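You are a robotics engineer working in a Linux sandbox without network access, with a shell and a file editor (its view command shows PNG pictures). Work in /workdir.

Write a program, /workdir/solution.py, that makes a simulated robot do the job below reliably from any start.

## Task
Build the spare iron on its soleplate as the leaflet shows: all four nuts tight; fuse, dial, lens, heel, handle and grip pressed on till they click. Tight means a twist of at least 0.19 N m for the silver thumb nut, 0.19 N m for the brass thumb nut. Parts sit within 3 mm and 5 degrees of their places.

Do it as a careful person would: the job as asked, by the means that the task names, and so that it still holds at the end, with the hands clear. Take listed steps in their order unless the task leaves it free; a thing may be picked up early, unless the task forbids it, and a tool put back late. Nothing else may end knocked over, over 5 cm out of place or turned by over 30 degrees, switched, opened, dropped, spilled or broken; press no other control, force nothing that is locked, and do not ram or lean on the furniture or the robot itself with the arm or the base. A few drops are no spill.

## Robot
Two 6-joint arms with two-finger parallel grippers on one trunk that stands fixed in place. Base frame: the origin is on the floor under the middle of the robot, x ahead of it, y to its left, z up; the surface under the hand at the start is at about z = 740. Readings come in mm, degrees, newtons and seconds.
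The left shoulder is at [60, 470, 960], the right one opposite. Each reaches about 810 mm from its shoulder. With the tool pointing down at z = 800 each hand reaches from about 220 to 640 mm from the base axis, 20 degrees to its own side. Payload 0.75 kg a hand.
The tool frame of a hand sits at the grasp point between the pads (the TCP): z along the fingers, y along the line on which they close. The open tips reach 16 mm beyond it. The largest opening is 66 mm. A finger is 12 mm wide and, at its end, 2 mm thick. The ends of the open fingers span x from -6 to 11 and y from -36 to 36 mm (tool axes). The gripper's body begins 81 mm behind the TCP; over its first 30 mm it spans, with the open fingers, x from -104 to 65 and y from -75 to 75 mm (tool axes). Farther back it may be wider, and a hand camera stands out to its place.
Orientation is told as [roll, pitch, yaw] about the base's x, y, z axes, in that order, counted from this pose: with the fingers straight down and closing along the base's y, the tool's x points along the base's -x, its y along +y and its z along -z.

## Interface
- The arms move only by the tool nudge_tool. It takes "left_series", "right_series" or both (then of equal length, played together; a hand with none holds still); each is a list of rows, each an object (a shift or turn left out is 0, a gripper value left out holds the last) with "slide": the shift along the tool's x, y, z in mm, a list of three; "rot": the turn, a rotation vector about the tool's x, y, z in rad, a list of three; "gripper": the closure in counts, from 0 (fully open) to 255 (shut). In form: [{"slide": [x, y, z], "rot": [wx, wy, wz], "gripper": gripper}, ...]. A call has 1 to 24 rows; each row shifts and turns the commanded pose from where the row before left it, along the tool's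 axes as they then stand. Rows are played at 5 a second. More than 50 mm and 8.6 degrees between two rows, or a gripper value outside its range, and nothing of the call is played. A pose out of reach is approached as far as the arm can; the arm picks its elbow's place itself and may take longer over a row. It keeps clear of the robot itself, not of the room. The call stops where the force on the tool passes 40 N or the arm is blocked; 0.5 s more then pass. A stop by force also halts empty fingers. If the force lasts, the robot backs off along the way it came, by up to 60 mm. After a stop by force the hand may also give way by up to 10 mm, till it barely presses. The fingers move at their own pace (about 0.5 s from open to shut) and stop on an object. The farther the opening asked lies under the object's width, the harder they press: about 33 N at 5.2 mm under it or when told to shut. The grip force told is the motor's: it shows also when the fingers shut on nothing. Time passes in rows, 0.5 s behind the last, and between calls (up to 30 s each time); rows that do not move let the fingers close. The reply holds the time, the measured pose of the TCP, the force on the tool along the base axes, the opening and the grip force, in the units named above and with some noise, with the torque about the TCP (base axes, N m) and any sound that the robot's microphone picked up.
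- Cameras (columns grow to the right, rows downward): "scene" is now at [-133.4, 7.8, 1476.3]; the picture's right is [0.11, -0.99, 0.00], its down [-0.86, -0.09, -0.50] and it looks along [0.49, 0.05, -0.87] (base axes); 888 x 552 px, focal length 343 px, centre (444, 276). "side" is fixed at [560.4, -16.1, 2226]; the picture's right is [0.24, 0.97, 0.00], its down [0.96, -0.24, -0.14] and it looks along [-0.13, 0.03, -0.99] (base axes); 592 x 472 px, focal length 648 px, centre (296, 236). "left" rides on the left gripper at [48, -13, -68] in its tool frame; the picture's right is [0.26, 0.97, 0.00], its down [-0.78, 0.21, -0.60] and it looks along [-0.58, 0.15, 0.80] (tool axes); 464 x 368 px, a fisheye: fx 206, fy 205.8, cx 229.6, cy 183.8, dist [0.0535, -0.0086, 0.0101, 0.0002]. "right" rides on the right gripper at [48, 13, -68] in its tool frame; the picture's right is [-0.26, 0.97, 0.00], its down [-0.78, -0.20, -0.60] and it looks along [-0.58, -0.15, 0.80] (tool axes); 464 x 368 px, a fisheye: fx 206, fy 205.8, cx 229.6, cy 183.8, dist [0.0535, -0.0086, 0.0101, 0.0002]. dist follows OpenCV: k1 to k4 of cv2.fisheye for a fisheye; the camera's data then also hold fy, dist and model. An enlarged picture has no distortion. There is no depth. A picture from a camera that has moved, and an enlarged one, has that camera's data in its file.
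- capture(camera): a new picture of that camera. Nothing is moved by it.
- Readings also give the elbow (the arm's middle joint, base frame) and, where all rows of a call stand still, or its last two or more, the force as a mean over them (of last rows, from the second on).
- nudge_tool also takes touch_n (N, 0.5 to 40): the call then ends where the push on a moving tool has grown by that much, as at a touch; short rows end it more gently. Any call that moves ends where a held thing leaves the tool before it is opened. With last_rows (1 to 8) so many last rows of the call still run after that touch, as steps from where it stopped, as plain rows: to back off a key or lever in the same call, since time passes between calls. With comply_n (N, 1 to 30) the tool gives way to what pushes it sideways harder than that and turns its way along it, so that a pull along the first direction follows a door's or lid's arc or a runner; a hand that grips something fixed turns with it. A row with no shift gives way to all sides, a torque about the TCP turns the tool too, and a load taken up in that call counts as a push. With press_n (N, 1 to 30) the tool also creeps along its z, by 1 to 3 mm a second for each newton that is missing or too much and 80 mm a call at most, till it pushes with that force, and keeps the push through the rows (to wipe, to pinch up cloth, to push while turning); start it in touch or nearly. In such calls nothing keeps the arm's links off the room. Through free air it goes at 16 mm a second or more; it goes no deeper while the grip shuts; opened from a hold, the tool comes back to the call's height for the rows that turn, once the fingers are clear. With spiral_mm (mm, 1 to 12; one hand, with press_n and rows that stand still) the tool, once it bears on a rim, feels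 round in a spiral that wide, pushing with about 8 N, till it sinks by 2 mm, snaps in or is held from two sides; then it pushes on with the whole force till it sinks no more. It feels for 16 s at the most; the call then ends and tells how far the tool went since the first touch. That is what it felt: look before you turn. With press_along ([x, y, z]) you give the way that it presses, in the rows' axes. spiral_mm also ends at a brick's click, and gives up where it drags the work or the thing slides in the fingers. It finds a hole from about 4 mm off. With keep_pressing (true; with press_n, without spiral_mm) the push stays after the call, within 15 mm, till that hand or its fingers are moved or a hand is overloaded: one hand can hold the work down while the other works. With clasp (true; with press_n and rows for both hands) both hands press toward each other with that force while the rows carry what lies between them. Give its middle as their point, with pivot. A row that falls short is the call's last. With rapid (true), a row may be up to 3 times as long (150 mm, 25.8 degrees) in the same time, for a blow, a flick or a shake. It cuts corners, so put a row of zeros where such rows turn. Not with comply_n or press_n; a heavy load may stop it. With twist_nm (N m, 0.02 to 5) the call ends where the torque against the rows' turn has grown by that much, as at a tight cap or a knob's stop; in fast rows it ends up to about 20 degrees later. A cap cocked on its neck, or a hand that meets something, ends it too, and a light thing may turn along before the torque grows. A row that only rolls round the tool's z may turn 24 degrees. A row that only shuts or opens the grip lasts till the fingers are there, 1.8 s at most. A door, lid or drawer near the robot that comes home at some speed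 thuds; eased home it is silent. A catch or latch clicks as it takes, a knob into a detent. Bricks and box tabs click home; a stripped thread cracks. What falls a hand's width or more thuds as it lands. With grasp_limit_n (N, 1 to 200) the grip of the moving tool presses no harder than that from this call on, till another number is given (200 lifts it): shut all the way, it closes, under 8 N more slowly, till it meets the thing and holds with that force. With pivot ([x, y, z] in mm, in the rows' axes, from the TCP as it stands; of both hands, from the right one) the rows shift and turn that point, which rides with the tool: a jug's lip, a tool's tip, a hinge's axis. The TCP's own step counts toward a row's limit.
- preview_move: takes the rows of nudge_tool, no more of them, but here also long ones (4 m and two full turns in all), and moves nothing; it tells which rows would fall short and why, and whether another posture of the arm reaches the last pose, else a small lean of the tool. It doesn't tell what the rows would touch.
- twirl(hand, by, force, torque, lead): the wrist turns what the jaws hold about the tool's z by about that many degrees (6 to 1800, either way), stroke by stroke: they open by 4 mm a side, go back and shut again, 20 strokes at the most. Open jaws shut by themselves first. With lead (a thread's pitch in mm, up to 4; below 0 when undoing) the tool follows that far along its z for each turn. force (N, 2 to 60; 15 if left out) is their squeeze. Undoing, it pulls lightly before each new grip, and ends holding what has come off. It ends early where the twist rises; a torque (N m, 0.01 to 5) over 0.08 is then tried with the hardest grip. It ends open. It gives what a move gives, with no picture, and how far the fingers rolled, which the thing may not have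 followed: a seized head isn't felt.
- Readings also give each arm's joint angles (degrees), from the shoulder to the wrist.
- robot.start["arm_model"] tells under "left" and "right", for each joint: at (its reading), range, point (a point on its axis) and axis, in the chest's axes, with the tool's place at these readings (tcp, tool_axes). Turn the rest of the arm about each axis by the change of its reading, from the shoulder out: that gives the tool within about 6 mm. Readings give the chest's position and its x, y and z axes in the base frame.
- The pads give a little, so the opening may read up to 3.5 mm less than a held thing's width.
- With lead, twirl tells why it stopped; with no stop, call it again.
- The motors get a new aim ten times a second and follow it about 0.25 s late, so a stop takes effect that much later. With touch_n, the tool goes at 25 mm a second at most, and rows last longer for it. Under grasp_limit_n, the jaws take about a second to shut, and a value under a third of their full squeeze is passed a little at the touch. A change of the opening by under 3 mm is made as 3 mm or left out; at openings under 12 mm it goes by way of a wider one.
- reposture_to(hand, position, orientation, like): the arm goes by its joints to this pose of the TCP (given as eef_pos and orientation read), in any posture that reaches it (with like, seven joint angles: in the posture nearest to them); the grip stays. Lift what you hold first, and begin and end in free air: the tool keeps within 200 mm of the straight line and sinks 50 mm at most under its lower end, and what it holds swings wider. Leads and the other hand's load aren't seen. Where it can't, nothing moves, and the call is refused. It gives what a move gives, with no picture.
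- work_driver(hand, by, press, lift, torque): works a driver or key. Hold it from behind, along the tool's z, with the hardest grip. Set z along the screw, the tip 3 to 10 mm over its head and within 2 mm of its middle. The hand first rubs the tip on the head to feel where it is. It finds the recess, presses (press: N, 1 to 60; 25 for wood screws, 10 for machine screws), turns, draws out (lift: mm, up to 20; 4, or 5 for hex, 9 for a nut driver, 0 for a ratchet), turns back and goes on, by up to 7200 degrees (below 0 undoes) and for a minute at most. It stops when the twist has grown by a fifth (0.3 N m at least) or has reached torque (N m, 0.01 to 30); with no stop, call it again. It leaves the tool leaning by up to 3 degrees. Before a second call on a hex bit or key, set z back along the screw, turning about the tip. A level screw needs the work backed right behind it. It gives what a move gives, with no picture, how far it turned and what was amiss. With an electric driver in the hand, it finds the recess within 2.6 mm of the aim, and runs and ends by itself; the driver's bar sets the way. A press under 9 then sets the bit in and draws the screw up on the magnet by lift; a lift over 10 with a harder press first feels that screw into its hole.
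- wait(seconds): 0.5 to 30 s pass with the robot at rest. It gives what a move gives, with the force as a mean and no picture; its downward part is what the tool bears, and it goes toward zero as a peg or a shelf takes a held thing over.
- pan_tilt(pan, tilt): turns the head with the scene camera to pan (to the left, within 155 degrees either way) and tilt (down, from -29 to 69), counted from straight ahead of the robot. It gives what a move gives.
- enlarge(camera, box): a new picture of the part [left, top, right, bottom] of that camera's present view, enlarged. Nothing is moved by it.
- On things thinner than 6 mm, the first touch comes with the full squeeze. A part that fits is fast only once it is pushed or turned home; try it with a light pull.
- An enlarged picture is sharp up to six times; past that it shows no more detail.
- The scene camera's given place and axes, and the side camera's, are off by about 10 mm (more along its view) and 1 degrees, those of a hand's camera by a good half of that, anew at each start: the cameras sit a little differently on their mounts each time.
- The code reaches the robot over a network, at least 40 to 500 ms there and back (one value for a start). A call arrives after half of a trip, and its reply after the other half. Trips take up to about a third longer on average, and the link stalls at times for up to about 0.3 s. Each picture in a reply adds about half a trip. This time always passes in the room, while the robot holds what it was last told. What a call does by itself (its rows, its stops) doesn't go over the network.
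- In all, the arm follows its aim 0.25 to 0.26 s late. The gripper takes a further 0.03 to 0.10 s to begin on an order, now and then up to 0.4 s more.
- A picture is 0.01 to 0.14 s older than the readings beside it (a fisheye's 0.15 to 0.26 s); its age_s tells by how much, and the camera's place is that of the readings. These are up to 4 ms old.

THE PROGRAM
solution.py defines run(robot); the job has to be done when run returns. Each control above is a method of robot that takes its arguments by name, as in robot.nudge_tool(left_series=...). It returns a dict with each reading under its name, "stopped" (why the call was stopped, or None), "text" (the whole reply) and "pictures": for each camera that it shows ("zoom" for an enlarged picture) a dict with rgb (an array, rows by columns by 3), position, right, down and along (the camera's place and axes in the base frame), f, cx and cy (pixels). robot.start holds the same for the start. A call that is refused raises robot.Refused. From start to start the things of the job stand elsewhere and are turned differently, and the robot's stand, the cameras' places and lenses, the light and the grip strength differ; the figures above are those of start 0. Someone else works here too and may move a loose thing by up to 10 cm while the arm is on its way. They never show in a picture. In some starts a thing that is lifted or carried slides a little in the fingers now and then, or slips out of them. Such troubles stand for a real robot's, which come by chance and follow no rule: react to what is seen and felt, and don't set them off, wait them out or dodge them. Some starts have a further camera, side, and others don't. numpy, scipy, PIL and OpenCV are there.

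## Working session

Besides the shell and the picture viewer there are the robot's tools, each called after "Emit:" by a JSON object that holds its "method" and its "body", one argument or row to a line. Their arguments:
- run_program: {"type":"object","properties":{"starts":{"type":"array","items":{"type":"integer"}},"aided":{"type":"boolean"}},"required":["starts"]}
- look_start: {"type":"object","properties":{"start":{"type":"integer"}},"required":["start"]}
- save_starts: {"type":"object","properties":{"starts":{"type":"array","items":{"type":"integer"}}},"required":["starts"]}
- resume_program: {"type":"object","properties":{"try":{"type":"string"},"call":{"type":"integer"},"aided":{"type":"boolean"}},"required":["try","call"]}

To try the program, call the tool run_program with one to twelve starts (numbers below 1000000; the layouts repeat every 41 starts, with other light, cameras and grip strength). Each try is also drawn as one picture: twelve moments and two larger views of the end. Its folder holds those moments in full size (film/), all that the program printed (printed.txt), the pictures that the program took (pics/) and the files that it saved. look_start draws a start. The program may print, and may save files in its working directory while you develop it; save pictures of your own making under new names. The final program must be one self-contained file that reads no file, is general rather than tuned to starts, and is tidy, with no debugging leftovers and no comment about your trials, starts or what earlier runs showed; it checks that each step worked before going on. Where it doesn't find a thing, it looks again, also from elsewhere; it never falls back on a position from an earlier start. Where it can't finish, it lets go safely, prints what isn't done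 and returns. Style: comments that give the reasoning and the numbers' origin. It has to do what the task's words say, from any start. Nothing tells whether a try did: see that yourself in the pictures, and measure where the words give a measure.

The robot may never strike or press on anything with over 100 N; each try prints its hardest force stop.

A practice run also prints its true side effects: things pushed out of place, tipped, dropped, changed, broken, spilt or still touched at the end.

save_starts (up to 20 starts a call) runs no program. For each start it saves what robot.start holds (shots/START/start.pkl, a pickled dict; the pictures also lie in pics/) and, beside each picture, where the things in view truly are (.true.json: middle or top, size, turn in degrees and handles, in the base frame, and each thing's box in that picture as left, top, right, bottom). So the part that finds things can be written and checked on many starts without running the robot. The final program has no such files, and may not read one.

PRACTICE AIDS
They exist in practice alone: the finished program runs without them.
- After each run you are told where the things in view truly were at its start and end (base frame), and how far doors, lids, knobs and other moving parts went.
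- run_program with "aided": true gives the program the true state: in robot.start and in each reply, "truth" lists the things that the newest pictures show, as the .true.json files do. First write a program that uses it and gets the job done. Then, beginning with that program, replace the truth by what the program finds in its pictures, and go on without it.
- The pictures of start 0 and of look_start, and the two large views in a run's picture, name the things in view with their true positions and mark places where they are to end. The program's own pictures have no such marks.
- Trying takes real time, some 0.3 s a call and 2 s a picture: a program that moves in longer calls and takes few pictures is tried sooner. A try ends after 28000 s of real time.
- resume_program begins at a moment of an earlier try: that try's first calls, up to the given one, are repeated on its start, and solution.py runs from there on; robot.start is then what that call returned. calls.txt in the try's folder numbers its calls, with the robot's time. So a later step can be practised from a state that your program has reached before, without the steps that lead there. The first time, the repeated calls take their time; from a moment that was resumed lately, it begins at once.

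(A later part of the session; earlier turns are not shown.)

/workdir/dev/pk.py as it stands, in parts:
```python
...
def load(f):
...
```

```bash
cd /workdir; for s in 51 49; do echo == $s; awk '/STEP heel/{f=1} /STEP lens/{f=0} f' runs/028_start$s/notes.txt | grep -E 'entry|seat|push|check|route|TROUBLE|groped' | cut -c1-150; done; grep -n -B3 -A1 snap runs/028_start51/spy.txt | cut -c1-260 | sed -n 1,40p
```

```text
== 51
#890 t1587 r route heel 8.8 1 14 [  -3.2 -166.2    9.2]
#926 t1643 r TROUBLE heel the heel does not come up
#939 t0 - route heel 9.9 1 44 [  -3.4 -165.     9.2]
#972 t1704 r route heel 2.1 0 47 False
#1007 t1755 l entry heel 8.2 9.0 [0.3 1.2 8.2] 0.0
#1011 t1759 l groped heel 0.8 [0.8 0.1 0.8]
#1011 t1759 l seat heel 0.8 0.0 [0.8 0.1 0.8]
#1018 t1766 l check heel 2.5 1.5 2.3 False
#1029 t1780 l push  12 [1.3 0.3 0.4] [5.5 6.3 9.4] None False
#1030 t1781 l push  20 [ 0.9 -0.2  0.3] [-8.3 -8.   8. ] None False
#1031 t1782 l push  28 [ 0.7 -0.2  0.2] [ 5.1  5.2 17.5] None False
#1032 t1783 l push  36 [ 0.7 -0.2  0.1] [ 9.8  9.8 21.4] None False
#1033 t1784 l push  44 [ 0.6 -0.3  0.1] [-6.7 -8.  18.1] None False
#1034 t1785 l push  52 [ 0.6 -0.2  0. ] [ 8.5  9.6 28.6] None False
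#1035 t1786 l push  60 [ 0.5 -0.2 -0. ] [-1.5 -0.1 28. ] None False
#1036 t1787 l push  68 [ 0.4 -0.2 -0. ] [ 3.5  4.5 33.3] None False
#1041 t1791 l check heel 2.3 -0.0 0.6 True
== 49
#1062 t1787 r route heel 0.7 1 6 False
#1101 t1849 r entry heel 7.4 9.0 [0.5 2.  7.9] 0.6
#1104 t1853 r groped heel 0.2 [0.3 0.3 0.8]
#1104 t1853 r seat heel 0.2 0.6 [0.3 0.3 0.8]
#1105 t1854 r push  12 [0.5 0.2 0.7] [-9.6 11.2 10.2] None False
#1106 t1855 r push  20 [0.7 0.2 0.8] [-6.   7.2 10.3] None False
#1107 t1856 r push  28 [0.8 0.2 0.8] [-10.   11.3  15.7] None False
#1108 t1857 r push  36 [0.8 0.  0.9] [-2.7  2.5 16.7] None False
#1109 t1858 r push  44 [0.9 0.  0.9] [-6.9  7.9 21.4] None False
#1110 t1858 r push  52 [ 1.  -0.1  1. ] [-5.5  5.5 23.7] None False
#1111 t1860 r push  60 [1.1 0.1 0.9] [-13.5  14.2  31. ] None False
#1113 t1862 r push  68 [0.8 0.1 0.7] [-4.8  4.   0.4] stopped in row 1 (right hand): the force on the tool passed its limit at 40 N (the readings are 
#1119 t1867 r check heel 2.0 0.9 1.4 False
#1130 t1886 r push  12 [-0.7  0.6 -1.2] [-9.   7.1  9. ] None False
#1131 t1887 r push  20 [-0.1  0.3 -1.1] [-12.5   9.7  13.1] None False
#1132 t1888 r push  28 [-0.   0.2 -1.5] [-13.1  10.7  16.9] None True
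#1137 t1892 r check heel 1.1 -0.6 1.7 True
970-#543 nudge_tool {'left_series': 1}
971-   clock: 924.4 | left_force: [12.8, -10.6, 15.7] | left_torque: [-0.03, 0.25, 0.01] | left_width: 23.4 | left_finger_force: 33.2 | left_joint angles: [37.2, 56.6, 0.0, 51.2, 11.1, 60.5, 117.9] | right_force: [0.0, 0.2, -0.9] | right_torque: [-0.01, 0.04, 
972-#544 nudge_tool {'left_series': 1}
973:   clock: 925.4 | left_force: [1.7, -1.3, 15.9] | left_torque: [-0.29, -0.06, 0.13] | left_width: 23.4 | left_finger_force: 32.6 | left_joint angles: [37.2, 56.5, 0.0, 51.4, 11.2, 60.3, 117.9] | right_force: [-0.6, 0.1, 1.1] | right_torque: [-0.01, 0.02, 0
974-#545 nudge_tool {'left_series': 1}
--
1838-#1036 nudge_tool {'left_series': 1}
1839-   clock: 1787.1 | left_force: [4.5, -3.5, 33.3] | left_torque: [0.44, 0.58, 0.12] | left_width: 0.0 | left_finger_force: 25.1 | left_joint angles: [43.1, 55.3, 0.0, 44.3, -5.6, 69.3, -94.1] | right_force: [0.3, 0.0, -0.9] | right_torque: [0.01, -0.01, -0
1840-#1037 nudge_tool {'left_series': 6}
1841:   clock: 1789.2 | left_force: [-2.1, 2.4, -4.8] | left_torque: [-0.15, -0.13, -0.02] | left_width: 0.0 | left_finger_force: 25.0 | left_joint angles: [43.4, 54.5, 0.0, 37.3, -5.8, 77.4, -93.9] | right_force: [0.2, -0.2, 0.0] | right_torque: [-0.02, 0.02,
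1842-#1038 nudge_tool {'left_series': 2}
--
1887-#1064 nudge_tool {'right_series': 1}
1888-   clock: 1824.5 | left_force: [2.3, 0.5, 0.6] | left_torque: [0.0, -0.06, -0.02] | left_width: 66.0 | left_finger_force: 0.1 | left_joint angles: [-16.5, -35.6, 0.0, 123.2, 0.1, 92.2, -16.3] | right_force: [11.9, 6.8, 11.7] | right_torque: [-0.26, 0.18, 
1889-#1065 nudge_tool {'right_series': 1}
1890:   clock: 1825.5 | left_force: [2.3, 0.8, -0.5] | left_torque: [-0.01, -0.05, 0.04] | left_width: 66.0 | left_finger_force: 0.0 | left_joint angles: [-16.5, -35.6, 0.0, 123.2, 0.1, 92.2, -16.3] | right_force: [7.6, 3.2, 13.6] | right_torque: [-0.17, 0.13,
1891-#1066 nudge_tool {'right_series': 1}
--
1948-#1098 nudge_tool {'right_series': 1}
1949-   clock: 1869.3 | left_force: [1.6, 0.8, 0.3] | left_torque: [-0.01, -0.02, 0.02] | left_width: 66.0 | left_finger_force: 0.1 | left_joint angles: [-16.5, -35.8, 0.0, 123.2, 0.1, 92.2, -16.3] | right_force: [13.4, 12.6, 15.9] | right_torque: [-0.05, 0.04
1950-#1099 nudge_tool {'right_series': 1}
1951:   clock: 1870.3 | left_force: [0.2, -0.7, 0.0] | left_torque: [-0.01, 0.01, -0.02] | left_width: 66.0 | left_finger_force: 0.0 | left_joint angles: [-16.5, -35.8, 0.0, 123.2, 0.1, 92.2, -16.3] | right_force: [-5.3, -4.6, 15.1] | right_torque: [0.34, -0.3
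1952-#1100 nudge_tool {'right_series': 2}
--
2035-#1145 nudge_tool {'right_series': 1}
2036-   clock: 1926.0 | left_force: [0.5, 0.2, 0.7] | left_torque: [0.01, 0.04, 0.01] | left_width: 66.0 | left_finger_force: 0.0 | left_joint angles: [-16.5, -35.9, 0.0, 123.2, 0.1, 92.2, -16.3] | right_force: [3.2, 2.9, 22.4] | right_torque: [0.2, 0.1, 0.07]
2037-#1146 nudge_tool {'right_series': 1}
2038:   clock: 1926.9 | left_force: [0.7, -0.7, -0.5] | left_torque: [0.0, 0.0, 0.0] | left_width: 66.0 | left_finger_force: 0.1 | left_joint angles: [-16.5, -35.9, 0.0, 123.2, 0.1, 92.2, -16.3] | right_force: [11.1, 6.3, 28.5] | right_torque: [-0.05, 0.1, 0.2
2039-#1147 nudge_tool {'right_series': 2}
--
2238-#1254 nudge_tool {'left_series': 1}
2239-   clock: 2059.2 | left_force: [16.3, -13.5, 20.5] | left_torque: [-0.04, 0.14, -0.04] | left_width: 0.0 | left_finger_force: 24.2 | left_joint angles: [41.5, 49.4, 0.0, 50.4, 13.5, 55.7, -132.8] | right_force: [-0.5, 0.7, 0.0] | right_torque: [-0.01, -0.
2240-#1255 nudge_tool {'left_series': 1}
2241:   clock: 2060.2 | left_force: [4.4, -4.1, 18.8] | left_torque: [-0.52, -0.26, 0.06] | left_width: 0.0 | left_finger_force: 24.1 | left_joint angles: [41.5, 49.4, 0.0, 50.5, 13.6, 55.7, -132.6] | right_force: [0.6, 0.1, -0.4] | right_torque: [-0.02, -0.01
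2242-#1256 nudge_tool {'left_series': 6}
```

```bash
cd /workdir; show(){ awk -v a="STEP $2" '$0~a{f=1;print;next} /STEP/{f=0} f' runs/028_start$1/notes.txt | grep -vE ' (sight|neighbour|hoist0|draw|width|lookout|guide) ' | cut -c1-140; }; echo 49 grip; show 49 grip; echo 49 fuse; show 49 fuse; echo 53 lens; show 53 lens
```

```text
49 grip
#1321 t2118 r STEP grip 
#1321 t2118 r route grip 0.7 0 22 False
#1326 t2128 l examine grip [142] sup 0.81 n412 step [0.3 0.6 1.2] [-0.3  2.  -0.5]
#1334 t2137 l grasp grip 0.3 [-2.9 -0.5  0.3] 55.4 [-11.   19.5 138.9 -66.6  33.1 134.1]
#1336 t2140 l hoist  0.0 [-2.5  2.9 -3.1] 268.2 308.1 None
#1337 t2140 l hold grip [143] sup 0.68 n297 step [-1.3 -0.1 -0.3] [ 1.4 -1.   0.1]
#1345 t2150 l hold grip [145] sup 0.62 n532 step [-0.2 -0.3  0.1] [-0.5 -0.3 -0.1]
#1353 t2160 l entry grip 6.6 5.2 [-1.3  3.8  6.6] 0.0
#1364 t2176 l groped grip 6.1 [-5.5  6.1  6.1]
#1367 t2182 l groped grip 6.1 [-2.4  3.8  6.1]
#1378 t2198 l groped grip 5.9 [-3.9  4.6  5.9]
#1381 t2204 l groped grip 5.7 [-2.5  2.4  5.7]
#1381 t2204 l seat grip 5.7 0.0 [-2.5  2.4  5.7]
#1382 t2205 l push  12 [-2.4  2.7  5.6] [10.1 12.  13.9] None False
#1383 t2206 l push  20 [-2.4  2.5  5.6] [ 2.9  1.8 13.2] None False
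#1384 t2207 l push  28 [-2.3  2.5  5.5] [ 7.2  7.6 19.3] None False
#1385 t2208 l push  36 [-2.4  2.5  5.3] [ 1.7  3.1 21.9] None False
#1386 t2209 l push  44 [-2.3  2.3  5.4] [18.2 19.7 29.5] None False
#1387 t2210 l push  52 [-2.5  2.2  5.3] [ 2.1  0.9 27.1] None False
#1388 t2211 l push  60 [-2.7  2.1  4.9] [ 6.4  4.9 28.9] None False
#1390 t2213 l push  68 [-4.3  1.1  2.7] [6.  5.9 0.5] stopped in row 1 (left hand): the force on the tool passed its limit at 40 N (the read
#1394 t2215 l hold grip [147] sup 0.71 n577 step [0.9 0.4 3.8] [-0.9  0.1 -0.1]
#1399 t2222 l entry grip 6.0 5.2 [-0.1  0.5  6. ] 0.0
#1411 t2238 l groped grip 6.1 [0.2 1.6 6.1]
#1414 t2244 l groped grip 5.7 [-1.1  4.2  5.7]
#1425 t2260 l groped grip 5.9 [-3.1  4.7  5.9]
#1428 t2266 l groped grip 5.9 [0.7 1.7 5.9]
#1428 t2266 l seat grip 5.9 0.0 [0.7 1.7 5.9]
#1429 t2267 l push  12 [0.2 1.3 5.9] [14.7 15.7 11.4] None False
#1430 t2268 l push  20 [-0.6  0.4  5.4] [-3.9 -5.1  9. ] None False
#1431 t2269 l push  28 [-0.8  0.2  5.4] [ 2.   0.8 14.8] None False
#1432 t2270 l push  36 [-1.  -0.1  5.2] [16.1 16.  21.7] None False
#1433 t2271 l push  44 [-1.4 -0.5  5. ] [ 1.  -0.6 21.3] None False
#1434 t2272 l push  52 [-1.6 -0.6  4.8] [ -8.8 -10.7  21. ] None False
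#1436 t2274 l push  60 [-1.6 -0.4  5.4] [-2.3 -2.6 -1.2] stopped in row 1 (left hand): the force on the tool passed its limit at 40 N (the r
#1440 t2277 l hold grip [149] sup 0.74 n581 step [-0.  -0.   0.6] [ 0.4 -0.2  0.3]
#1446 t2284 l entry grip 6.3 5.2 [0.3 0.  6.3] 0.0
#1457 t2299 l groped grip 6.4 [-0.7  0.5  6.4]
#1460 t2305 l groped grip 6.1 [0.6 0.7 6.1]
#1471 t2322 l groped grip 6.4 [0.1 2.  6.4]
#1474 t2328 l groped grip 6.3 [-0.1  1.6  6.3]
#1474 t2328 l seat grip 6.3 0.0 [-0.1  1.6  6.3]
#1475 t2329 l TROUBLE grip the grip does not go on
#1476 t2330 l hoist  0.0 [ 0.2 -0.1 -0.4] 574.5 655.6 None
#1481 t2338 l hold grip [151] sup 0.77 n581 step [-0.3  0.2  0.4] [ 0.4 -0.4  0.6]
#1495 t0 - search s006 grip 0.92/1.00 at [  -4. -162.    9.] up [ 0.  -0.1  1. ]
#1495 t0 - survey  ['grip'] [] [-0.6 -0.1] [16.7  4.3]
#1495 t0 - route grip 0.4 1 10 False
#1499 t2362 r examine grip [152] sup 0.84 n539 step [-0.   1.1 -0.8] [-0.4 -2.2 -1. ]
#1508 t2372 r grasp grip 1.3 [-1.2 -0.2  1.3] 47.4 [61.2 61.9 48.4 -9.7 92.3 -5.8]
#1510 t2375 r hoist  0.0 [ 0.7 -0.7 -0.2] 573.5 498.2 None
#1511 t2375 r hold grip [153] sup 0.80 n295 step [-0.1  0.2 -0.6] [-1.4  1.2 -0.3]
#1520 t2388 r hold grip [155] sup 0.81 n584 step [ 1.2 -0.1 -0.2] [ 1.3  1.2 -0.2]
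#1531 t2398 r entry grip 1.7 5.2 [0.6 0.4 1.7] 0.0
#1531 t2398 r seat grip 1.7 0.0 [0.6 0.4 1.7]
#1532 t2399 r push  12 [0.7 0.3 1.6] [-9.2 12.5 13.8] None False
#1533 t2400 r push  20 [0.7 0.3 1.6] [-4.7  8.2 15.2] None False
#1534 t2401 r push  28 [0.6 0.4 1.7] [-3.   6.4 16.9] None False
#1535 t2402 r push  36 [0.7 0.4 1.6] [-1.4  4.2 20.2] None False
#1536 t2403 r push  44 [1.2 0.4 0.1] [ 9.2 -8.8 16.8] None True
#1542 t2409 r examine grip [157] sup 0.81 n534 step [0.5 0.2 1.3] [0.6 1.6 0.1]
#1542 t2409 r check grip 3.4 1.6 2.3 True
49 fuse
#629 t1038 r STEP fuse 
#629 t1038 r route fuse 0.2 0 12 False
#636 t1055 l examine fuse [60] sup 0.76 n364 step [-0.8 -2.4  0.2] [-1.7  2.4  2.7]
#640 t1062 l examine fuse [61] sup 0.74 n397 step [1.  1.8 0.4] [-1.2 -2.5  0. ]
#640 t1062 l route fuse 0.2 0 10 False
#645 t1070 l examine fuse [62] sup 0.66 n382 step [-0.4  0.1  1. ] [-0.5  1.2 -0.1]
#653 t1080 l grasp fuse -0.8 [ 0.2  0.5 -0.8] 45.7 [-18.4  44.1  82.7  25.4  46.7  93.4]
#655 t1082 l hoist  0.0 [-0.  -1.3 -2.1] 493.0 526.9 None
#656 t1082 l hold fuse [63] sup 0.50 n274 step [ 0.5 -0.6  0.8] [-3.2 -5.   0.5]
#661 t1092 l hold fuse [64] sup 0.59 n374 step [-0.2  0.3  6.1] [ 0.6 -0.5 -0.3]
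#668 t1100 l entry fuse 7.7 5.7 [ 0.7  1.9 12.4] 4.7
#676 t1111 l groped fuse 2.8 [0.8 0.8 7.5]
#676 t1111 l seat fuse 2.8 4.7 [0.8 0.8 7.5]
#677 t1112 l push  12 [0.4 0.7 7.3] [ -8.2 -12.    6.5] None False
#678 t1113 l push  20 [0.7 0.9 6.9] [-2.1 -2.7 11.6] None False
#679 t1114 l push  28 [0.7 0.6 6.8] [ 6.4  8.6 15.4] None False
#680 t1115 l push  36 [0.6 0.7 6.6] [ 4.9  5.1 17.6] None False
#681 t1116 l push  44 [0.6 0.6 6.5] [ 4.5  5.5 23.3] None False
#685 t1118 l hold fuse [66] sup 0.61 n390 step [-0.6 -0.1 -2.2] [-0.3  1.1  1.2]
#690 t1124 l entry fuse 7.5 5.7 [ 1.5  0.9 10. ] 2.6
#695 t1129 l groped fuse 2.2 [1.2 1.3 4.8]
#695 t1129 l seat fuse 2.2 2.6 [1.2 1.3 4.8]
#696 t1130 l push  12 [1.  1.1 4.8] [-0.6 -1.4  9.2] None False
#697 t1131 l push  20 [0.7 0.8 5. ] [ 4.3  4.3 11. ] None False
#698 t1132 l push  28 [-0.2  0.   4.8] [ 6.8  8.1 15.5] None False
#699 t1133 l push  36 [-0.2 -0.1  4.7] [ 5.9  7.9 18.6] None False
#700 t1134 l push  44 [-0.2 -0.1  4.6] [ 2.5  3.5 22.6] None False
#706 t1139 l examine fuse [68] sup 0.77 n312 step [ 1.4  0.6 -1.8] [-0.7  0.3 -3.1]
#706 t1139 l check fuse 1.2 2.7 2.8 False
#720 t1161 l push  12 [0.8 0.9 1.1] [7.9 8.5 7.9] None False
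#721 t1162 l push  20 [-0.1  0.6  1.4] [2.3 2.1 9.9] None False
#722 t1163 l push  28 [-0.4  0.5  1.1] [10.9  9.5 13.9] None False
#723 t1164 l push  36 [-1.1  0.7  0.6] [13.3 13.  18.5] None False
#724 t1165 l push  44 [-1.   0.5  0.2] [-2.9 -2.  20.1] None False
#725 t1166 l push  52 [-1.1  0.4  0.2] [ 8.9  7.4 24. ] None False
#726 t1167 l push  60 [-1.2  0.2 -0. ] [-7.  -5.5 26. ] None False
#727 t1168 l push  68 [-1.2  0.1 -0.1] [ 2.7  2.6 30.5] None False
#732 t1172 l examine fuse [69] sup 0.68 n317 step [-0.9 -0.2  0.7] [-3.9  0.6 -0.6]
#732 t1172 l check fuse 0.5 3.4 5.6 False
#746 t1186 l push  12 [1.  0.5 0.3] [11.1 10.1 11.6] None False
#747 t1187 l push  20 [0.5 0.2 0.4] [-4.2 -3.9 10.9] None False
#748 t1188 l push  28 [-0.1  0.2 -0.3] [-1.6 -1.5 12.9] None True
#753 t1192 l examine fuse [70] sup 0.66 n311 step [-0.2  0.  -0.7] [-0.7 -0.1  0.1]
#753 t1192 l check fuse 0.4 2.7 6.2 True
53 lens
#1061 t1535 l STEP lens 
#1061 t1535 l route lens 0.1 1 12 False
#1066 t1544 r examine lens [117] sup 0.64 n149 step [ 0.5 -0.9 -1.1] [ 0.1 -1.2 -0.9]
#1073 t1551 r grasp lens -0.8 [ 0.3  0.5 -0.8] 22.0 [ 10.1  28.8 111.1   5.1  42.2  33.6]
#1075 t1553 r hoist  0.0 [ 0.8  0.5 -1.3] 391.0 384.1 None
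#1076 t1553 r hold lens [118] sup 0.66 n93 step [0.3 0.6 1.5] [-1.9  1.5 -0.1]
#1080 t1558 r hold lens [119] sup 0.54 n138 step [-0.   0.   0.6] [ 0.2 -1.2  0.1]
#1090 t1567 r entry lens 0.9 6.5 [0.5 0.6 0.9] 0.0
#1090 t1567 r seat lens 0.9 0.0 [0.5 0.6 0.9]
#1091 t1568 r push  12 [0.6 0.6 0.8] [ 3.3 -2.8  5.9] None False
#1092 t1569 r push  20 [0.9 0.3 0.7] [ 3.3 -1.8  9.5] None False
#1093 t1570 r push  28 [ 1.   0.3 -0.2] [-3.9  4.5 14.7] None True
#1099 t1574 r examine lens [121] sup 0.05 n145 step [2.2 0.9 0.5] [ 0.1 -0.3  0. ]
#1103 t1581 r examine lens [122] sup 0.01 n110 step [0.2 1.4 0. ] [ 0.2 -0.   0. ]
#1107 t1586 r examine lens [123] sup 0.04 n169 step [-1.4  1.2  3.1] [ 0.   0.1 -0. ]
#1111 t1589 r examine lens [124] sup 0.12 n170 step [-4.4  0.2  1. ] [ 0.2 -0.   0.1]
#1115 t1594 r examine lens [125] sup 0.06 n169 step [-0.2  2.8  3. ] [ 0.3 -0.2 -0.1]
#1115 t1594 r TROUBLE lens the lens is not on its place
#1129 t0 - search s005 
#1129 t0 - survey  [] ['lens'] [ 0.8 -2.8] [ 0.7 -2.8]
#1134 t1617 r search s006 lens 0.57/0.40 at [51. 57. 21.] up [-1.  0.  0.]
#1134 t1617 r found by hand lens [51.3 56.7 20.8] [-1.  0.  0.]
#1134 t1617 r route lens 6.1 1 118 [  -6.5 -165.     7.1]
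#1139 t1628 r examine lens [126] sup 0.60 n247 step [-0.1  2.6 -3.9] [ 1.3 -0.7  5. ]
#1144 t1636 r examine lens [127] sup 0.74 n171 step [ 1.8 -2.7  4.1] [-2.2  1.1 -1. ]
#1144 t1636 r route lens 5.9 1 46 [  -6.5 -165.     7.1]
#1148 t1642 r examine lens [128] sup 0.72 n167 step [0.2 0.  0.4] [ 0.2 -2.3  0.2]
#1159 t1652 r grasp lens 1.3 [-0.6  1.8  1.3] 22.0 [  39.5   59.4   52.5   22.    41.9 -122.9]
#1161 t1654 r hoist  0.0 [ 1.   0.  -0.8] 566.9 659.3 None
#1162 t1654 r hold lens [129] sup 0.64 n78 step [ 0.3  0.8 -0.4] [ 0.3 -0.2 -0.6]
#1166 t1659 r hold lens [130] sup 0.78 n116 step [-0.9  0.  -1. ] [-0.2  1.5 -1.2]
#1174 t1667 r route lens 1.2 1 2 False
#1178 t1670 r examine lens [131] sup 0.74 n169 step [-0.2 -1.5 -0.8] [ 0.   0.  -0.9]
#1183 t1676 r grasp lens -1.5 [ 0.4 -0.1 -1.5] 36.0 [  55.6   43.7   95.8   84.2   20.6 -113.5]
#1185 t1678 r hoist  0.0 [ 2.   1.1 -2.8] 446.2 564.9 None
#1186 t1678 r hold lens [132] sup 0.60 n102 step [1.5 0.2 1.8] [-0.2  0.3 -1.4]
#1190 t1683 r hold lens [133] sup 0.58 n165 step [-0.  -0.1 -0.1] [ 0.3  1.5 -0. ]
#1198 t1691 r entry lens 2.2 6.5 [-1.4  0.6  2.8] 0.6
#1209 t1705 r groped lens 1.5 [-0.2  0.6  2.1]
#1209 t1705 r seat lens 1.5 0.6 [-0.2  0.6  2.1]
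#1210 t1706 r push  12 [0.2 0.7 1.2] [-7.7  2.8  9. ] None False
#1211 t1706 r push  20 [0.  0.1 0.9] [-4.7  1.6 12.5] None False
#1212 t1707 r push  28 [-0.1  0.1  0.7] [-6.6  2.2 17.5] None False
#1213 t1708 r push  36 [0.1 0.6 0.5] [-5.2  1.9 19.8] None False
#1217 t1710 r hold lens [135] sup 0.67 n158 step [ 0.2 -0.1  0.8] [-0.4 -0.2  0.7]
#1227 t1719 r entry lens 2.4 6.5 [-0.2 -0.4  3.8] 1.4
#1238 t1733 r groped lens 1.6 [0.1 0.4 3. ]
#1238 t1733 r seat lens 1.6 1.4 [0.1 0.4 3. ]
#1239 t1734 r push  12 [0.  0.5 2.9] [ 0.4 -3.6 12.6] None False
#1240 t1735 r push  20 [0.1 0.5 2.7] [-3.3 -0.5 15. ] None False
#1241 t1736 r push  28 [-0.   0.5  2.5] [-3.9 -0.4 17.6] None False
#1242 t1736 r push  36 [-0.1  0.3  2.2] [-4.8  1.2 20.9] None False
#1246 t1738 r hold lens [137] sup 0.67 n154 step [ 0.1 -0.2  1.3] [-3.1 -0.4  0.2]
#1252 t1744 r entry lens 3.2 6.5 [-0.9  0.4  5.7] 2.4
#1263 t1758 r groped lens 1.9 [ 0.4 -0.4  4.4]
#1263 t1758 r seat lens 1.9 2.4 [ 0.4 -0.4  4.4]
#1264 t1759 r push  12 [ 0.3 -0.3  4.2] [-2.9 -1.8 11.2] None False
#1265 t1760 r push  20 [ 0.3 -0.3  4. ] [ 4.  -4.8 16.5] None False
#1266 t1760 r push  28 [ 0.1 -0.3  3.6] [ 9.  -7.5 18.6] None False
#1267 t1761 r push  36 [ 0.  -0.2  3.3] [ 0.8 -2.4 21.2] None False
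#1273 t1765 r examine lens [139] sup 0.61 n155 step [ 0.8  1.5 -2.6] [ 2.  -1.8 -0.2]
#1273 t1765 r check lens 1.6 0.8 2.4 False
#1285 t1782 r push  12 [-1.2  1.  -0.3] [-4.5  3.3  9.9] None False
#1286 t1783 r push  20 [-0.4  0.4 -0.3] [10.4 -9.4  8.6] None False
#1287 t1784 r push  28 [-0.5  0.2 -1.3] [-13.8  13.3  17.6] None True
#1292 t1787 r examine lens [140] sup 0.71 n87 step [ 0.9  0.1 -2.6] [ 0.3 -0.1  0. ]
#1292 t1787 r check lens 2.4 -1.8 2.7 True
```

```bash
cd /workdir; grep -h -B1 'left the tool' runs/02[4-8]_start*/spy.txt | grep -v '^--' | paste - - | python3 -c "
import sys,re
for l in sys.stdin:
    s='left' if 'left_series' in l.split('}')[0] else 'right'
    print(l.split('}')[0][:60], re.search(s+r'_width: (\S+)',l).group(1), re.search(s+r'_finger_force: (\S+)',l).group(1), l[l.rfind('right_joint'):].split('|',1)[1].strip()[:150])
"; grep -n -A5 '^#1093 ' runs/028_start53/spy.txt | cut -c1-60,380-900; sed -n '/^#1094 /,/^#1097 /p' runs/028_start53/spy.txt | cut -c1-30,420-900; awk '/STEP dial/{f=1} f' runs/028_start56/notes.txt | grep -E 'push|check|TROUBLE|hoist ' | head -22 | cut -c1-120; tail -qn1 runs/028_start*/printed.txt | grep -o 'cpu.*'
```

```text
#536 nudge_tool {'right_series': 11 0.0 23.5 right joints allow a turn about the tool's z of: [60.0, -280.0] | stops so far: 1, the hardest at 40 N | stopped in row 9 (right hand): the held thing
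#143 nudge_tool {'right_series': 24 26.0 0.1 right joints allow a turn about the tool's z of: [160.0, -190.0] | stopped in row 3 (right hand): the held thing left the tool; the commanded pose is 
#151 nudge_tool {'right_series': 2 42.3 4.4 right joints allow a turn about the tool's z of: [220.0, -120.0] | stopped in row 2 (right hand): the held thing left the tool; the commanded pose is 
#209 nudge_tool {'left_series': 24 0.0 26.1 left joints allow a turn about the tool's z of: [270.0, -70.0] | stopped in row 6 (left hand): the held thing left the tool; the commanded pose is now
#133 nudge_tool {'left_series': 13 0.0 16.9 left joints allow a turn about the tool's z of: [70.0, -270.0] | stopped in row 13 (left hand): the held thing left the tool; the commanded pose is no
#411 nudge_tool {'left_series': 4 0.0 24.7 left joints allow a turn about the tool's z of: [270.0, -70.0] | stops so far: 4, the hardest at 40 N | stopped in row 4 (left hand): the held thing l
#1903 nudge_tool {'right_series': 24 0.0 26.4 right joints allow a turn about the tool's z of: [180.0, -170.0] | heard: thud, thud, thud, thud | stopped in row 24 (right hand): the held thing left
#1082 nudge_tool {'left_series': 13, 'rapid': True, 'twist_n 0.0 24.1 left joints allow a turn about the tool's z of: [190.0, -160.0] | stopped in row 6 (left hand): the held thing left the tool; the commanded pose is no
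#337 nudge_tool {'left_series': 4 0.0 23.3 left joints allow a turn about the tool's z of: [120.0, -220.0] | stops so far: 1, the hardest at 40 N | stopped in row 4 (left hand): the held thing 
#205 nudge_tool {'left_series': 12 0.0 23.4 left joints allow a turn about the tool's z of: [240.0, -100.0] | stopped in row 12 (left hand): the held thing left the tool; the commanded pose is n
#685 nudge_tool {'right_series': 13 0.0 24.2 right joints allow a turn about the tool's z of: [100.0, -250.0] | heard: thud | stopped in row 6 (right hand): the held thing left the tool; the comm
#91 nudge_tool {'left_series': 10 0.0 25.5 left joints allow a turn about the tool's z of: [280.0, -70.0] | stopped in row 9 (left hand): the held thing left the tool; the commanded pose is now
#255 nudge_tool {'left_series': 11 0.0 26.6 left joints allow a turn about the tool's z of: [220.0, -120.0] | stopped in row 11 (left hand): the held thing left the tool; the commanded pose is n
#362 nudge_tool {'right_series': 4 0.0 26.1 right joints allow a turn about the tool's z of: [290.0, -50.0] | stopped in row 4 (right hand): the held thing left the tool; the commanded pose is n
#435 nudge_tool {'right_series': 16, 'rapid': True, 'twist_n 0.0 25.3 right joints allow a turn about the tool's z of: [240.0, -110.0] | stopped in row 4 (right hand): the held thing left the tool; the commanded pose is 
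#810 reposture_to {'hand': 'left', 'position': [481.49763338 42.8 0.1 stopped (left hand): the held thing left the tool; the commanded pose is now the measured one
#704 nudge_tool {'right_series': 4 0.0 25.3 right joints allow a turn about the tool's z of: [220.0, -120.0] | stopped in row 4 (right hand): the held thing left the tool; the commanded pose is 
#652 nudge_tool {'right_series': 24 0.0 25.4 right joints allow a turn about the tool's z of: [100.0, -240.0] | stopped in row 1 (right hand): the held thing left the tool; the commanded pose is 
#686 nudge_tool {'right_series': 4 0.0 23.4 right joints allow a turn about the tool's z of: [110.0, -240.0] | stopped in row 4 (right hand): the held thing left the tool; the commanded pose is 
#171 nudge_tool {'right_series': 4 0.0 25.3 right joints allow a turn about the tool's z of: [270.0, -80.0] | stopped in row 4 (right hand): the held thing left the tool; the commanded pose is n
#1282 nudge_tool {'left_series': 2 38.4 32.0 left joints allow a turn about the tool's z of: [310.0, -30.0] | stopped in row 2 (left hand): the held thing left the tool; the commanded pose is now
#659 nudge_tool {'right_series': 18 0.0 26.1 right joints allow a turn about the tool's z of: [60.0, -280.0] | stopped in row 6 (right hand): the held thing left the tool; the commanded pose is n
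1926:#1093 nudge_tool {'right_series': 1}
1927-   clock: 1569.5 | left_force: [1.6, -0.1, -0.7] | left | right joints allow a turn about the tool's z of: [10.0, -330.0] | heard: snap | stops so far: 1, the hardest at 40 N
1928-#1094 nudge_tool {'right_series': 1}
1929-   clock: 1570.3 | left_force: [1.4, -0.3, 0.7] | left_] | right joints allow a turn about the tool's z of: [10.0, -330.0] | heard: pop | stops so far: 1, the hardest at 40 N
1930-#1095 nudge_tool {'right_series': 2}
1931-   clock: 1571.3 | left_force: [1.7, 0.5, 0.8] | left_t| right joints allow a turn about the tool's z of: [10.0, -330.0] | stops so far: 1, the hardest at 40 N
#1094 nudge_tool {'right_serie
   clock: 1570.3 | left_force:s z of: [10.0, -330.0] | heard: pop | stops so far: 1, the hardest at 40 N
#1095 nudge_tool {'right_serie
   clock: 1571.3 | left_force:z of: [10.0, -330.0] | stops so far: 1, the hardest at 40 N
#1096 nudge_tool {'right_serie
   clock: 1573.1 | left_force: of: [10.0, -330.0] | stops so far: 1, the hardest at 40 N
#1097 reposture_to {'hand': 'r
#1138 t1842 r hoist  0.0 [ 0.6 -1.  -2.3] 486.6 490.5 None
#1163 t1880 l hoist  0.0 [-1.2 -0.  -2.1] 543.8 572.2 None
#1179 t1896 l push  12 [0.7 0.2 1.6] [4.1 5.9 8.8] None False
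#1180 t1897 l push  20 [0.9 0.4 1.3] [ 7.2  9.3 14.6] None False
#1181 t1898 l push  28 [0.7 0.7 0.9] [ 3.6  4.6 16.9] None False
#1182 t1899 l push  36 [0.6 0.2 0.2] [ -6.1 -10.4  16.4] None True
#1188 t1904 l check dial 2.3 6.9 0.1 True
#1192 t1909 l check dial 2.7 7.0 0.4 True
#1196 t1915 l check dial 2.7 6.4 0.5 True
#1209 t1939 l hoist  5.0 [ -6.8  -4.4 -19.6] 566.3 586.5 None
#1218 t1948 l TROUBLE dial the dial does not come up
#1249 t1987 l hoist  5.0 [ -3.3  -3.9 -14.2] 568.5 588.6 None
#1257 t1996 l TROUBLE dial the dial does not come up
#1283 t2032 l TROUBLE dial the part slipped out of the fingers
#1286 t2036 l TROUBLE dial the arm was stopped on its way (stopped in row 3 (left hand): the force on the tool passed it
#1288 t2039 l TROUBLE dial the arm was stopped on its way (stopped in row 6 (left hand): the force on the tool passed it
#1290 t2041 l TROUBLE dial the arm was stopped on its way (stopped in row 4 (left hand): the force on the tool passed it
#1292 t2044 l TROUBLE dial the arm was stopped on its way (stopped in row 4 (left hand): the force on the tool passed it
#1294 t2046 l TROUBLE dial the arm was stopped on its way (stopped in row 4 (left hand): the force on the tool passed it
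#1339 t2104 l TROUBLE dial the arm was stopped on its way (stopped in row 15 (left hand): the force on the tool passed i
#1369 t2142 l TROUBLE dial the arm was stopped on its way (stopped in row 12 (left hand): the force on the tool passed i
#1385 t2162 l TROUBLE dial the arm was stopped on its way (stopped in row 12 (left hand): the force on the tool passed i
cpu 77 mem 340
cpu 91 mem 344
cpu 437 mem 452
cpu 110 mem 337
cpu 93 mem 340
cpu 122 mem 414
cpu 125 mem 338
cpu 188 mem 341
cpu 124 mem 337
cpu 102 mem 337
cpu 91 mem 341
cpu 96 mem 337
```

```bash
cd /workdir; cat runs/0[12]*_start*/spy.txt | grep -o 'heard: [^|]*' | sort | uniq -c | sort -rn | head -20; for f in $(grep -l 'heard:[^|]*pop' runs/02*_start*/spy.txt); do d=$(dirname $f); for n in $(grep -B1 'heard:[^|]*pop' $f | grep -o '^#[0-9]*' | tr -d '#'); do echo "$d #$n $(grep "^#$n " $f | cut -c1-50) :: $(awk -v n=$n '{k=substr($1,2)+0} k<=n{a=$0; if($4=="STEP")s=$5} END{print s, a}' $d/notes.txt | cut -c1-130)"; done; done
```

```text
     92 heard: snap
     59 heard: snap 
      3 heard: thud 
      3 heard: pop 
      2 heard: thud
      2 heard: pop
      1 heard: thud, thud, thud, thud 
runs/026_start37 #706 #706 nudge_tool {'right_series': 1} :: lens #706 t1035 r push  52 [ 1.1 -1.1 -3.2] [-16.   20.1  30.6] None False
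runs/028_start45 #1129 #1129 nudge_tool {'right_series': 1} :: lens #1129 t1829 r push  36 [ 2.7 -0.4  1.2] [-9.1  8.2 13.5] None False
runs/028_start53 #1094 #1094 nudge_tool {'right_series': 1} :: lens #1093 t1570 r push  28 [ 1.   0.3 -0.2] [-3.9  4.5 14.7] None True
runs/028_start53 #1365 #1365 nudge_tool {'right_series': 2} :: handle #1364 t1863 r push  44 [ 1.9  1.2 -0.9] [-7.6 10.1 25. ] None True
runs/028_start56 #1287 #1287 nudge_tool {'left_series': 17} :: dial #1286 t2036 l TROUBLE dial the arm was stopped on its way (stopped in row 3 (left hand): the force on the tool passed its lim
```

```bash
cd /workdir; show(){ awk -v a="STEP $2" '$0~a{f=1;print;next} /STEP/{f=0} f' runs/$1/notes.txt | grep -E ' (entry|groped|seat|push|check|TROUBLE) ' | cut -c1-120; }; echo 45 lens; show 028_start45 lens;  echo 53 handle; show 028_start53 handle;  echo 53 grip; show 028_start53 grip; echo 37 lens; show 026_start37 lens | head -12; for s in 45 53; do grep -B1 'heard' runs/028_start$s/spy.txt | grep -oE '^#[0-9]+ [a-z_]+ .*|heard: [^|]*' | paste - -; done; ls runs/028_start53 runs/028_start53/film
```

```text
45 lens
#1125 t1825 r entry lens 0.8 6.5 [0.4 1.4 0.8] 0.0
#1125 t1825 r seat lens 0.8 0.0 [0.4 1.4 0.8]
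#1126 t1826 r push  12 [0.5 1.3 0.7] [-10.3  11.4   7.6] None False
#1127 t1827 r push  20 [1.8 0.2 0.9] [-18.8  17.1  10.8] None False
#1128 t1828 r push  28 [2.  0.1 0.9] [-10.5  11.1  13.5] None False
#1129 t1829 r push  36 [ 2.7 -0.4  1.2] [-9.1  8.2 13.5] None False
#1135 t1835 r check lens 0.9 -0.3 2.7 True
53 handle
#1359 t1859 r entry handle 0.9 11.0 [1.7 1.  0.9] 0.0
#1359 t1859 r seat handle 0.9 0.0 [1.7 1.  0.9]
#1360 t1860 r push  12 [1.9 0.9 0.8] [  9.9 -10.7   5.2] None False
#1361 t1860 r push  20 [1.9 0.9 0.1] [-0.6  1.7 12.1] None False
#1362 t1861 r push  28 [ 1.9  1.  -0.1] [-9.6 11.9 17.5] None False
#1363 t1862 r push  36 [ 2.   1.  -0.2] [ 10.7 -10.8  15.7] None False
#1364 t1863 r push  44 [ 1.9  1.2 -0.9] [-7.6 10.1 25. ] None True
#1370 t1867 r check handle 1.8 -1.3 0.8 True
53 grip
#1404 t1906 l entry grip 2.4 5.2 [1.2 0.2 2.4] 0.0
#1404 t1906 l seat grip 2.4 0.0 [1.2 0.2 2.4]
#1405 t1907 l push  12 [ 1.1 -0.2  2.6] [ -8.9 -11.4   1.7] None False
#1406 t1908 l push  20 [ 1.  -0.3  2.5] [ 7.   7.9 11.7] None False
#1407 t1908 l push  28 [ 1.1 -0.2  2.4] [10.6 12.1 18.6] None False
#1408 t1909 l push  36 [ 1.1 -0.2  2.4] [ 8.3  7.7 21.9] None False
#1409 t1910 l push  44 [1.3 0.  1.6] [-3.8 -6.9 16.9] None True
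#1415 t1916 l check grip 2.1 0.8 0.7 True
37 lens
#629 t923 r entry lens 2.8 6.5 [-0.5 -0.7  2.8] 0.0
#631 t925 r seat lens 2.2 0.0 [-1.   1.2  2.2]
#632 t926 r push  12 [-0.9  1.1  2. ] [-7.9  8.2  8.2] None False
#633 t927 r push  20 [ 0.3 -0.3  2.2] [-10.5  10.7  10.8] None False
#634 t928 r push  28 [ 0.9 -1.   2.1] [-10.3  10.3  15.3] None False
#635 t929 r push  36 [ 1.5 -2.8  1.5] [-11.4  10.   19.8] None False
#636 t930 r push  44 [ 1.9 -3.3  1.3] [-13.1  11.9  21.1] None False
#637 t932 r push  52 [ 6.7 -7.2 -5.6] [-10.5   8.6  26.4] None False
#659 t962 r TROUBLE lens the lens is not on its place
#699 t1027 r entry lens 2.4 6.5 [ 1.5 -0.7  2.4] 0.0
#700 t1028 r seat lens 0.2 0.0 [0.3 0.3 0.2]
#701 t1030 r push  12 [-0.2  1.  -0.3] [-8.4 11.8 13.2] None False
#571 nudge_tool {'left_series': 1}	heard: snap
#1088 nudge_tool {'left_series': 1}	heard: snap
#1129 nudge_tool {'right_series': 1}	heard: pop
#1130 nudge_tool {'right_series': 2}	heard: snap
#1201 nudge_tool {'left_series': 1}	heard: snap
#1290 nudge_tool {'left_series': 1}	heard: snap
#1344 nudge_tool {'left_series': 1}	heard: snap
#573 nudge_tool {'left_series': 1}	heard: snap
#1056 nudge_tool {'left_series': 1}	heard: snap 
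#1093 nudge_tool {'right_series': 1}	heard: snap 
#1094 nudge_tool {'right_series': 1}	heard: pop 
#1287 nudge_tool {'right_series': 1}	heard: snap 
#1323 nudge_tool {'right_series': 1}	heard: snap 
#1364 nudge_tool {'right_series': 1}	heard: snap 
#1365 nudge_tool {'right_series': 2}	heard: pop 
#1366 nudge_tool {'right_series': 2}	heard: snap 
#1409 nudge_tool {'left_series': 1}	heard: snap 
runs/028_start53:
calls.txt
film
film.png
fits
notes.txt
pics
pk
play.txt
printed.txt
solution.py
spy.txt

runs/028_start53/film:
00_0s.png
01_55s.png
02_103s.png
03_168s.png
04_267s.png
05_432s.png
06_712s.png
07_877s.png
08_1082s.png
09_1335s.png
10_1642s.png
11_1920s.png
```

```bash
cd /workdir; export OMP_NUM_THREADS=1; cat > dev/tz.py <<'E'
import pickle,glob,sys
for run in sys.argv[2:]:
    print(run); last=None
    for f in sorted(glob.glob('/workdir/runs/%s/pk/[0-9]*.pkl'%run)):
        k=pickle.load(open(f,'rb'))
        t=[(x['name'][-8:],x['centre'],x.get('tilt')) for x in k['truth'] if any(w in x['name'] for w in sys.argv[1].split(','))]
        if t and t!=last: print(' ',f[-7:-4],k['tag'],k['name_'],t)
        if t: last=t
E
python3 dev/tz.py lens,heel,hood 028_start45 | tail -14; sed -n '/^#1126 /,/^#1133 /p' runs/028_start45/spy.txt | sed 's/left_force.*right_force/right_force/' | cut -c1-330; sed -n '/^#700 /,/^#709 /p' runs/026_start37/spy.txt | sed 's/left_force.*right_force/right_force/' | cut -c1-330; grep -B1 'heard' runs/026_start37/spy.txt | grep -oE '^#[0-9]+ [a-z_]+ .*|heard: [^|]*' | paste - -
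```

```text
  082 examine hood [('eam hood', [366.0, 138.0, 759.0], 0), ('amp lens', [477.0, -269.0, 754.0], 0)]
  083 hold hood [('eam hood', [366.0, 136.0, 787.0], 0), ('amp lens', [477.0, -269.0, 754.0], 0)]
  085 hold hood [('eam hood', [535.0, 137.0, 860.0], 0), ('amp lens', [477.0, -269.0, 754.0], 0)]
  086 hold hood [('eam hood', [533.0, 140.0, 828.0], 0), ('amp lens', [477.0, -269.0, 754.0], 0)]
  088 examine hood [('eam hood', [533.0, 139.0, 804.0], 0), ('amp lens', [477.0, -269.0, 754.0], 0)]
  099 examine brass nut [('eam hood', [532.0, 139.0, 804.0], 0), ('amp lens', [477.0, -269.0, 754.0], 0)]
  105 examine brass nut [('eam hood', [532.0, 140.0, 804.0], 0), ('amp lens', [477.0, -269.0, 754.0], 0)]
  106 examine brass nut [('eam hood', [532.0, 139.0, 804.0], 0), ('amp lens', [477.0, -269.0, 754.0], 0)]
  107 examine brass nut [('eam hood', [532.0, 138.0, 804.0], 0), ('amp lens', [477.0, -269.0, 754.0], 0)]
  111 hold heel [('eam hood', [532.0, 138.0, 804.0], 0), ('amp lens', [476.0, -269.0, 754.0], 0)]
  122 hold lens [('eam hood', [532.0, 138.0, 804.0], 0), ('amp lens', [476.0, -270.0, 785.0], 2)]
  123 hold lens [('eam hood', [532.0, 138.0, 804.0], 0), ('amp lens', [529.0, 73.0, 840.0], 3)]
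  125 examine lens [('eam hood', [532.0, 137.0, 804.0], 0), ('amp lens', [532.0, 72.0, 822.0], 0)]
  142 examine handle [('eam hood', [532.0, 138.0, 804.0], 0), ('amp lens', [532.0, 73.0, 822.0], 0)]
#1126 nudge_tool {'right_series': 1}
   clock: 1825.9 | right_force: [11.4, 10.3, 7.6] | right_torque: [0.27, -0.37, -0.11] | right_width: 12.5 | right_finger_force: 32.0 | right_joint angles: [45.8, 59.9, 0.0, 46.6, 17.1, 34.4, 157.2] | right joints allow a turn about the tool's z of: [10.0, -330.0]
#1127 nudge_tool {'right_series': 1}
   clock: 1826.9 | right_force: [17.1, 18.8, 10.8] | right_torque: [0.0, -0.01, 0.07] | right_width: 12.5 | right_finger_force: 31.8 | right_joint angles: [45.8, 59.4, 0.0, 47.5, 17.1, 34.1, 157.2] | right joints allow a turn about the tool's z of: [10.0, -330.0]
#1128 nudge_tool {'right_series': 1}
   clock: 1827.9 | right_force: [11.1, 10.5, 13.5] | right_torque: [0.32, -0.2, -0.07] | right_width: 12.5 | right_finger_force: 31.8 | right_joint angles: [45.8, 59.3, 0.0, 47.6, 16.8, 34.0, 157.6] | right joints allow a turn about the tool's z of: [10.0, -330.0]
#1129 nudge_tool {'right_series': 1}
   clock: 1828.9 | right_force: [8.2, 9.1, 13.5] | right_torque: [0.39, -0.35, -0.09] | right_width: 12.5 | right_finger_force: 32.3 | right_joint angles: [45.8, 59.4, 0.0, 47.3, 16.7, 34.6, 157.6] | right joints allow a turn about the tool's z of: [10.0, -330.0] | heard: pop
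#1130 nudge_tool {'right_series': 2}
   clock: 1830.1 | right_force: [11.6, 11.1, -0.4] | right_torque: [-0.04, -0.01, 0.02] | right_width: 12.5 | right_finger_force: 31.5 | right_joint angles: [45.8, 59.5, 0.0, 47.2, 16.6, 34.4, 157.6] | right joints allow a turn about the tool's z of: [10.0, -330.0] | heard: snap
#1131 nudge_tool {'right_series': 2}
   clock: 1832.1 | right_force: [9.5, 9.3, -0.2] | right_torque: [-0.16, 0.22, 0.06] | right_width: 32.5 | right_finger_force: 0.1 | right_joint angles: [45.8, 59.4, 0.0, 47.2, 16.6, 34.3, 157.6] | right joints allow a turn about the tool's z of: [10.0, -330.0]
#1132 nudge_tool {'right_series': 5}
   clock: 1833.9 | right_force: [-0.9, -2.9, -5.5] | right_torque: [0.21, -0.15, -0.05] | right_width: 32.5 | right_finger_force: 0.1 | right_joint angles: [45.8, 56.0, 0.0, 46.0, 14.5, 39.4, 160.0] | right joints allow a turn about the tool's z of: [10.0, -330.0]
#1133 reposture_to {'hand': 'right', 'position': [528.4939070186581, 57.52552765437872, 886.39637361804], 'orientation': [-1.3638869498687003, 42.29714615894016, -122.65831339372832], 'like': [45.8, 56.0, 0.0, 46.0, 14.5, 39.4, 160.0]}
#700 nudge_tool {'right_series': 1}
   clock: 1028.5 | right_force: [-4.2, -3.7, 4.2] | right_torque: [-0.13, 0.19, 0.09] | right_width: 15.2 | right_finger_force: 33.1 | right_joint angles: [36.2, 52.2, 0.0, 51.2, 13.6, 64.1, 136.3] | right joints allow a turn about the tool's z of: [40.0, -310.0]
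#701 nudge_tool {'right_series': 1}
   clock: 1029.5 | right_force: [11.8, 8.5, 13.2] | right_torque: [-0.16, 0.17, 0.09] | right_width: 15.2 | right_finger_force: 33.2 | right_joint angles: [36.2, 52.2, 0.0, 51.3, 13.7, 63.8, 136.3] | right joints allow a turn about the tool's z of: [30.0, -310.0]
#702 nudge_tool {'right_series': 1}
   clock: 1030.7 | right_force: [3.2, 3.6, 12.1] | right_torque: [0.21, -0.28, -0.06] | right_width: 15.2 | right_finger_force: 33.1 | right_joint angles: [36.2, 52.0, 0.0, 51.7, 13.6, 63.4, 136.4] | right joints allow a turn about the tool's z of: [30.0, -310.0]
#703 nudge_tool {'right_series': 1}
   clock: 1031.8 | right_force: [-5.3, -1.6, 12.4] | right_torque: [0.16, -0.38, -0.05] | right_width: 15.2 | right_finger_force: 33.3 | right_joint angles: [36.2, 52.2, 0.0, 51.4, 13.6, 63.8, 136.4] | right joints allow a turn about the tool's z of: [30.0, -310.0]
#704 nudge_tool {'right_series': 1}
   clock: 1032.8 | right_force: [15.2, 10.7, 20.2] | right_torque: [-0.12, 0.08, 0.04] | right_width: 12.5 | right_finger_force: 32.7 | right_joint angles: [36.3, 52.1, 0.0, 51.9, 13.6, 63.6, 136.2] | right joints allow a turn about the tool's z of: [40.0, -310.0]
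#705 nudge_tool {'right_series': 1}
   clock: 1033.9 | right_force: [19.5, 15.2, 24.5] | right_torque: [-0.25, -0.07, 0.18] | right_width: 12.5 | right_finger_force: 32.6 | right_joint angles: [36.2, 51.9, 0.0, 52.4, 13.7, 63.1, 136.0] | right joints allow a turn about the tool's z of: [30.0, -310.0]
#706 nudge_tool {'right_series': 1}
   clock: 1035.0 | right_force: [20.0, 16.1, 30.6] | right_torque: [-0.17, -0.07, 0.13] | right_width: 12.5 | right_finger_force: 33.1 | right_joint angles: [36.2, 51.9, 0.0, 52.5, 13.7, 63.0, 136.0] | right joints allow a turn about the tool's z of: [30.0, -310.0] | heard: pop
#707 nudge_tool {'right_series': 1}
   clock: 1036.0 | right_force: [12.3, 9.7, 29.4] | right_torque: [0.23, -0.51, -0.05] | right_width: 12.5 | right_finger_force: 32.3 | right_joint angles: [36.2, 51.9, 0.0, 52.6, 13.7, 63.0, 136.1] | right joints allow a turn about the tool's z of: [30.0, -310.0]
#708 nudge_tool {'right_series': 1}
   clock: 1037.4 | right_force: [-4.7, -4.7, 4.2] | right_torque: [-0.1, 0.03, 0.01] | right_width: 12.5 | right_finger_force: 32.6 | right_joint angles: [36.2, 51.6, 0.0, 52.9, 13.7, 62.9, 136.1] | right joints allow a turn about the tool's z of: [40.0, -310.0] | stops so far: 1, the hardest at 40 N | stopped in row 1 (right ha
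#709 reposture_to {'hand': 'right', 'position': [529.1485051253012, -74.15933686510152, 853.7152608363507], 'orientation': [-0.06584708515567393, 19.456547603269733, -104.58422813736519], 'like': [36.2, 51.6, 0.0, 52.9, 13.7, 62.9, 136.1]}
#405 nudge_tool {'left_series': 1}	heard: snap
#588 nudge_tool {'left_series': 1}	heard: snap
#706 nudge_tool {'right_series': 1}	heard: pop
```

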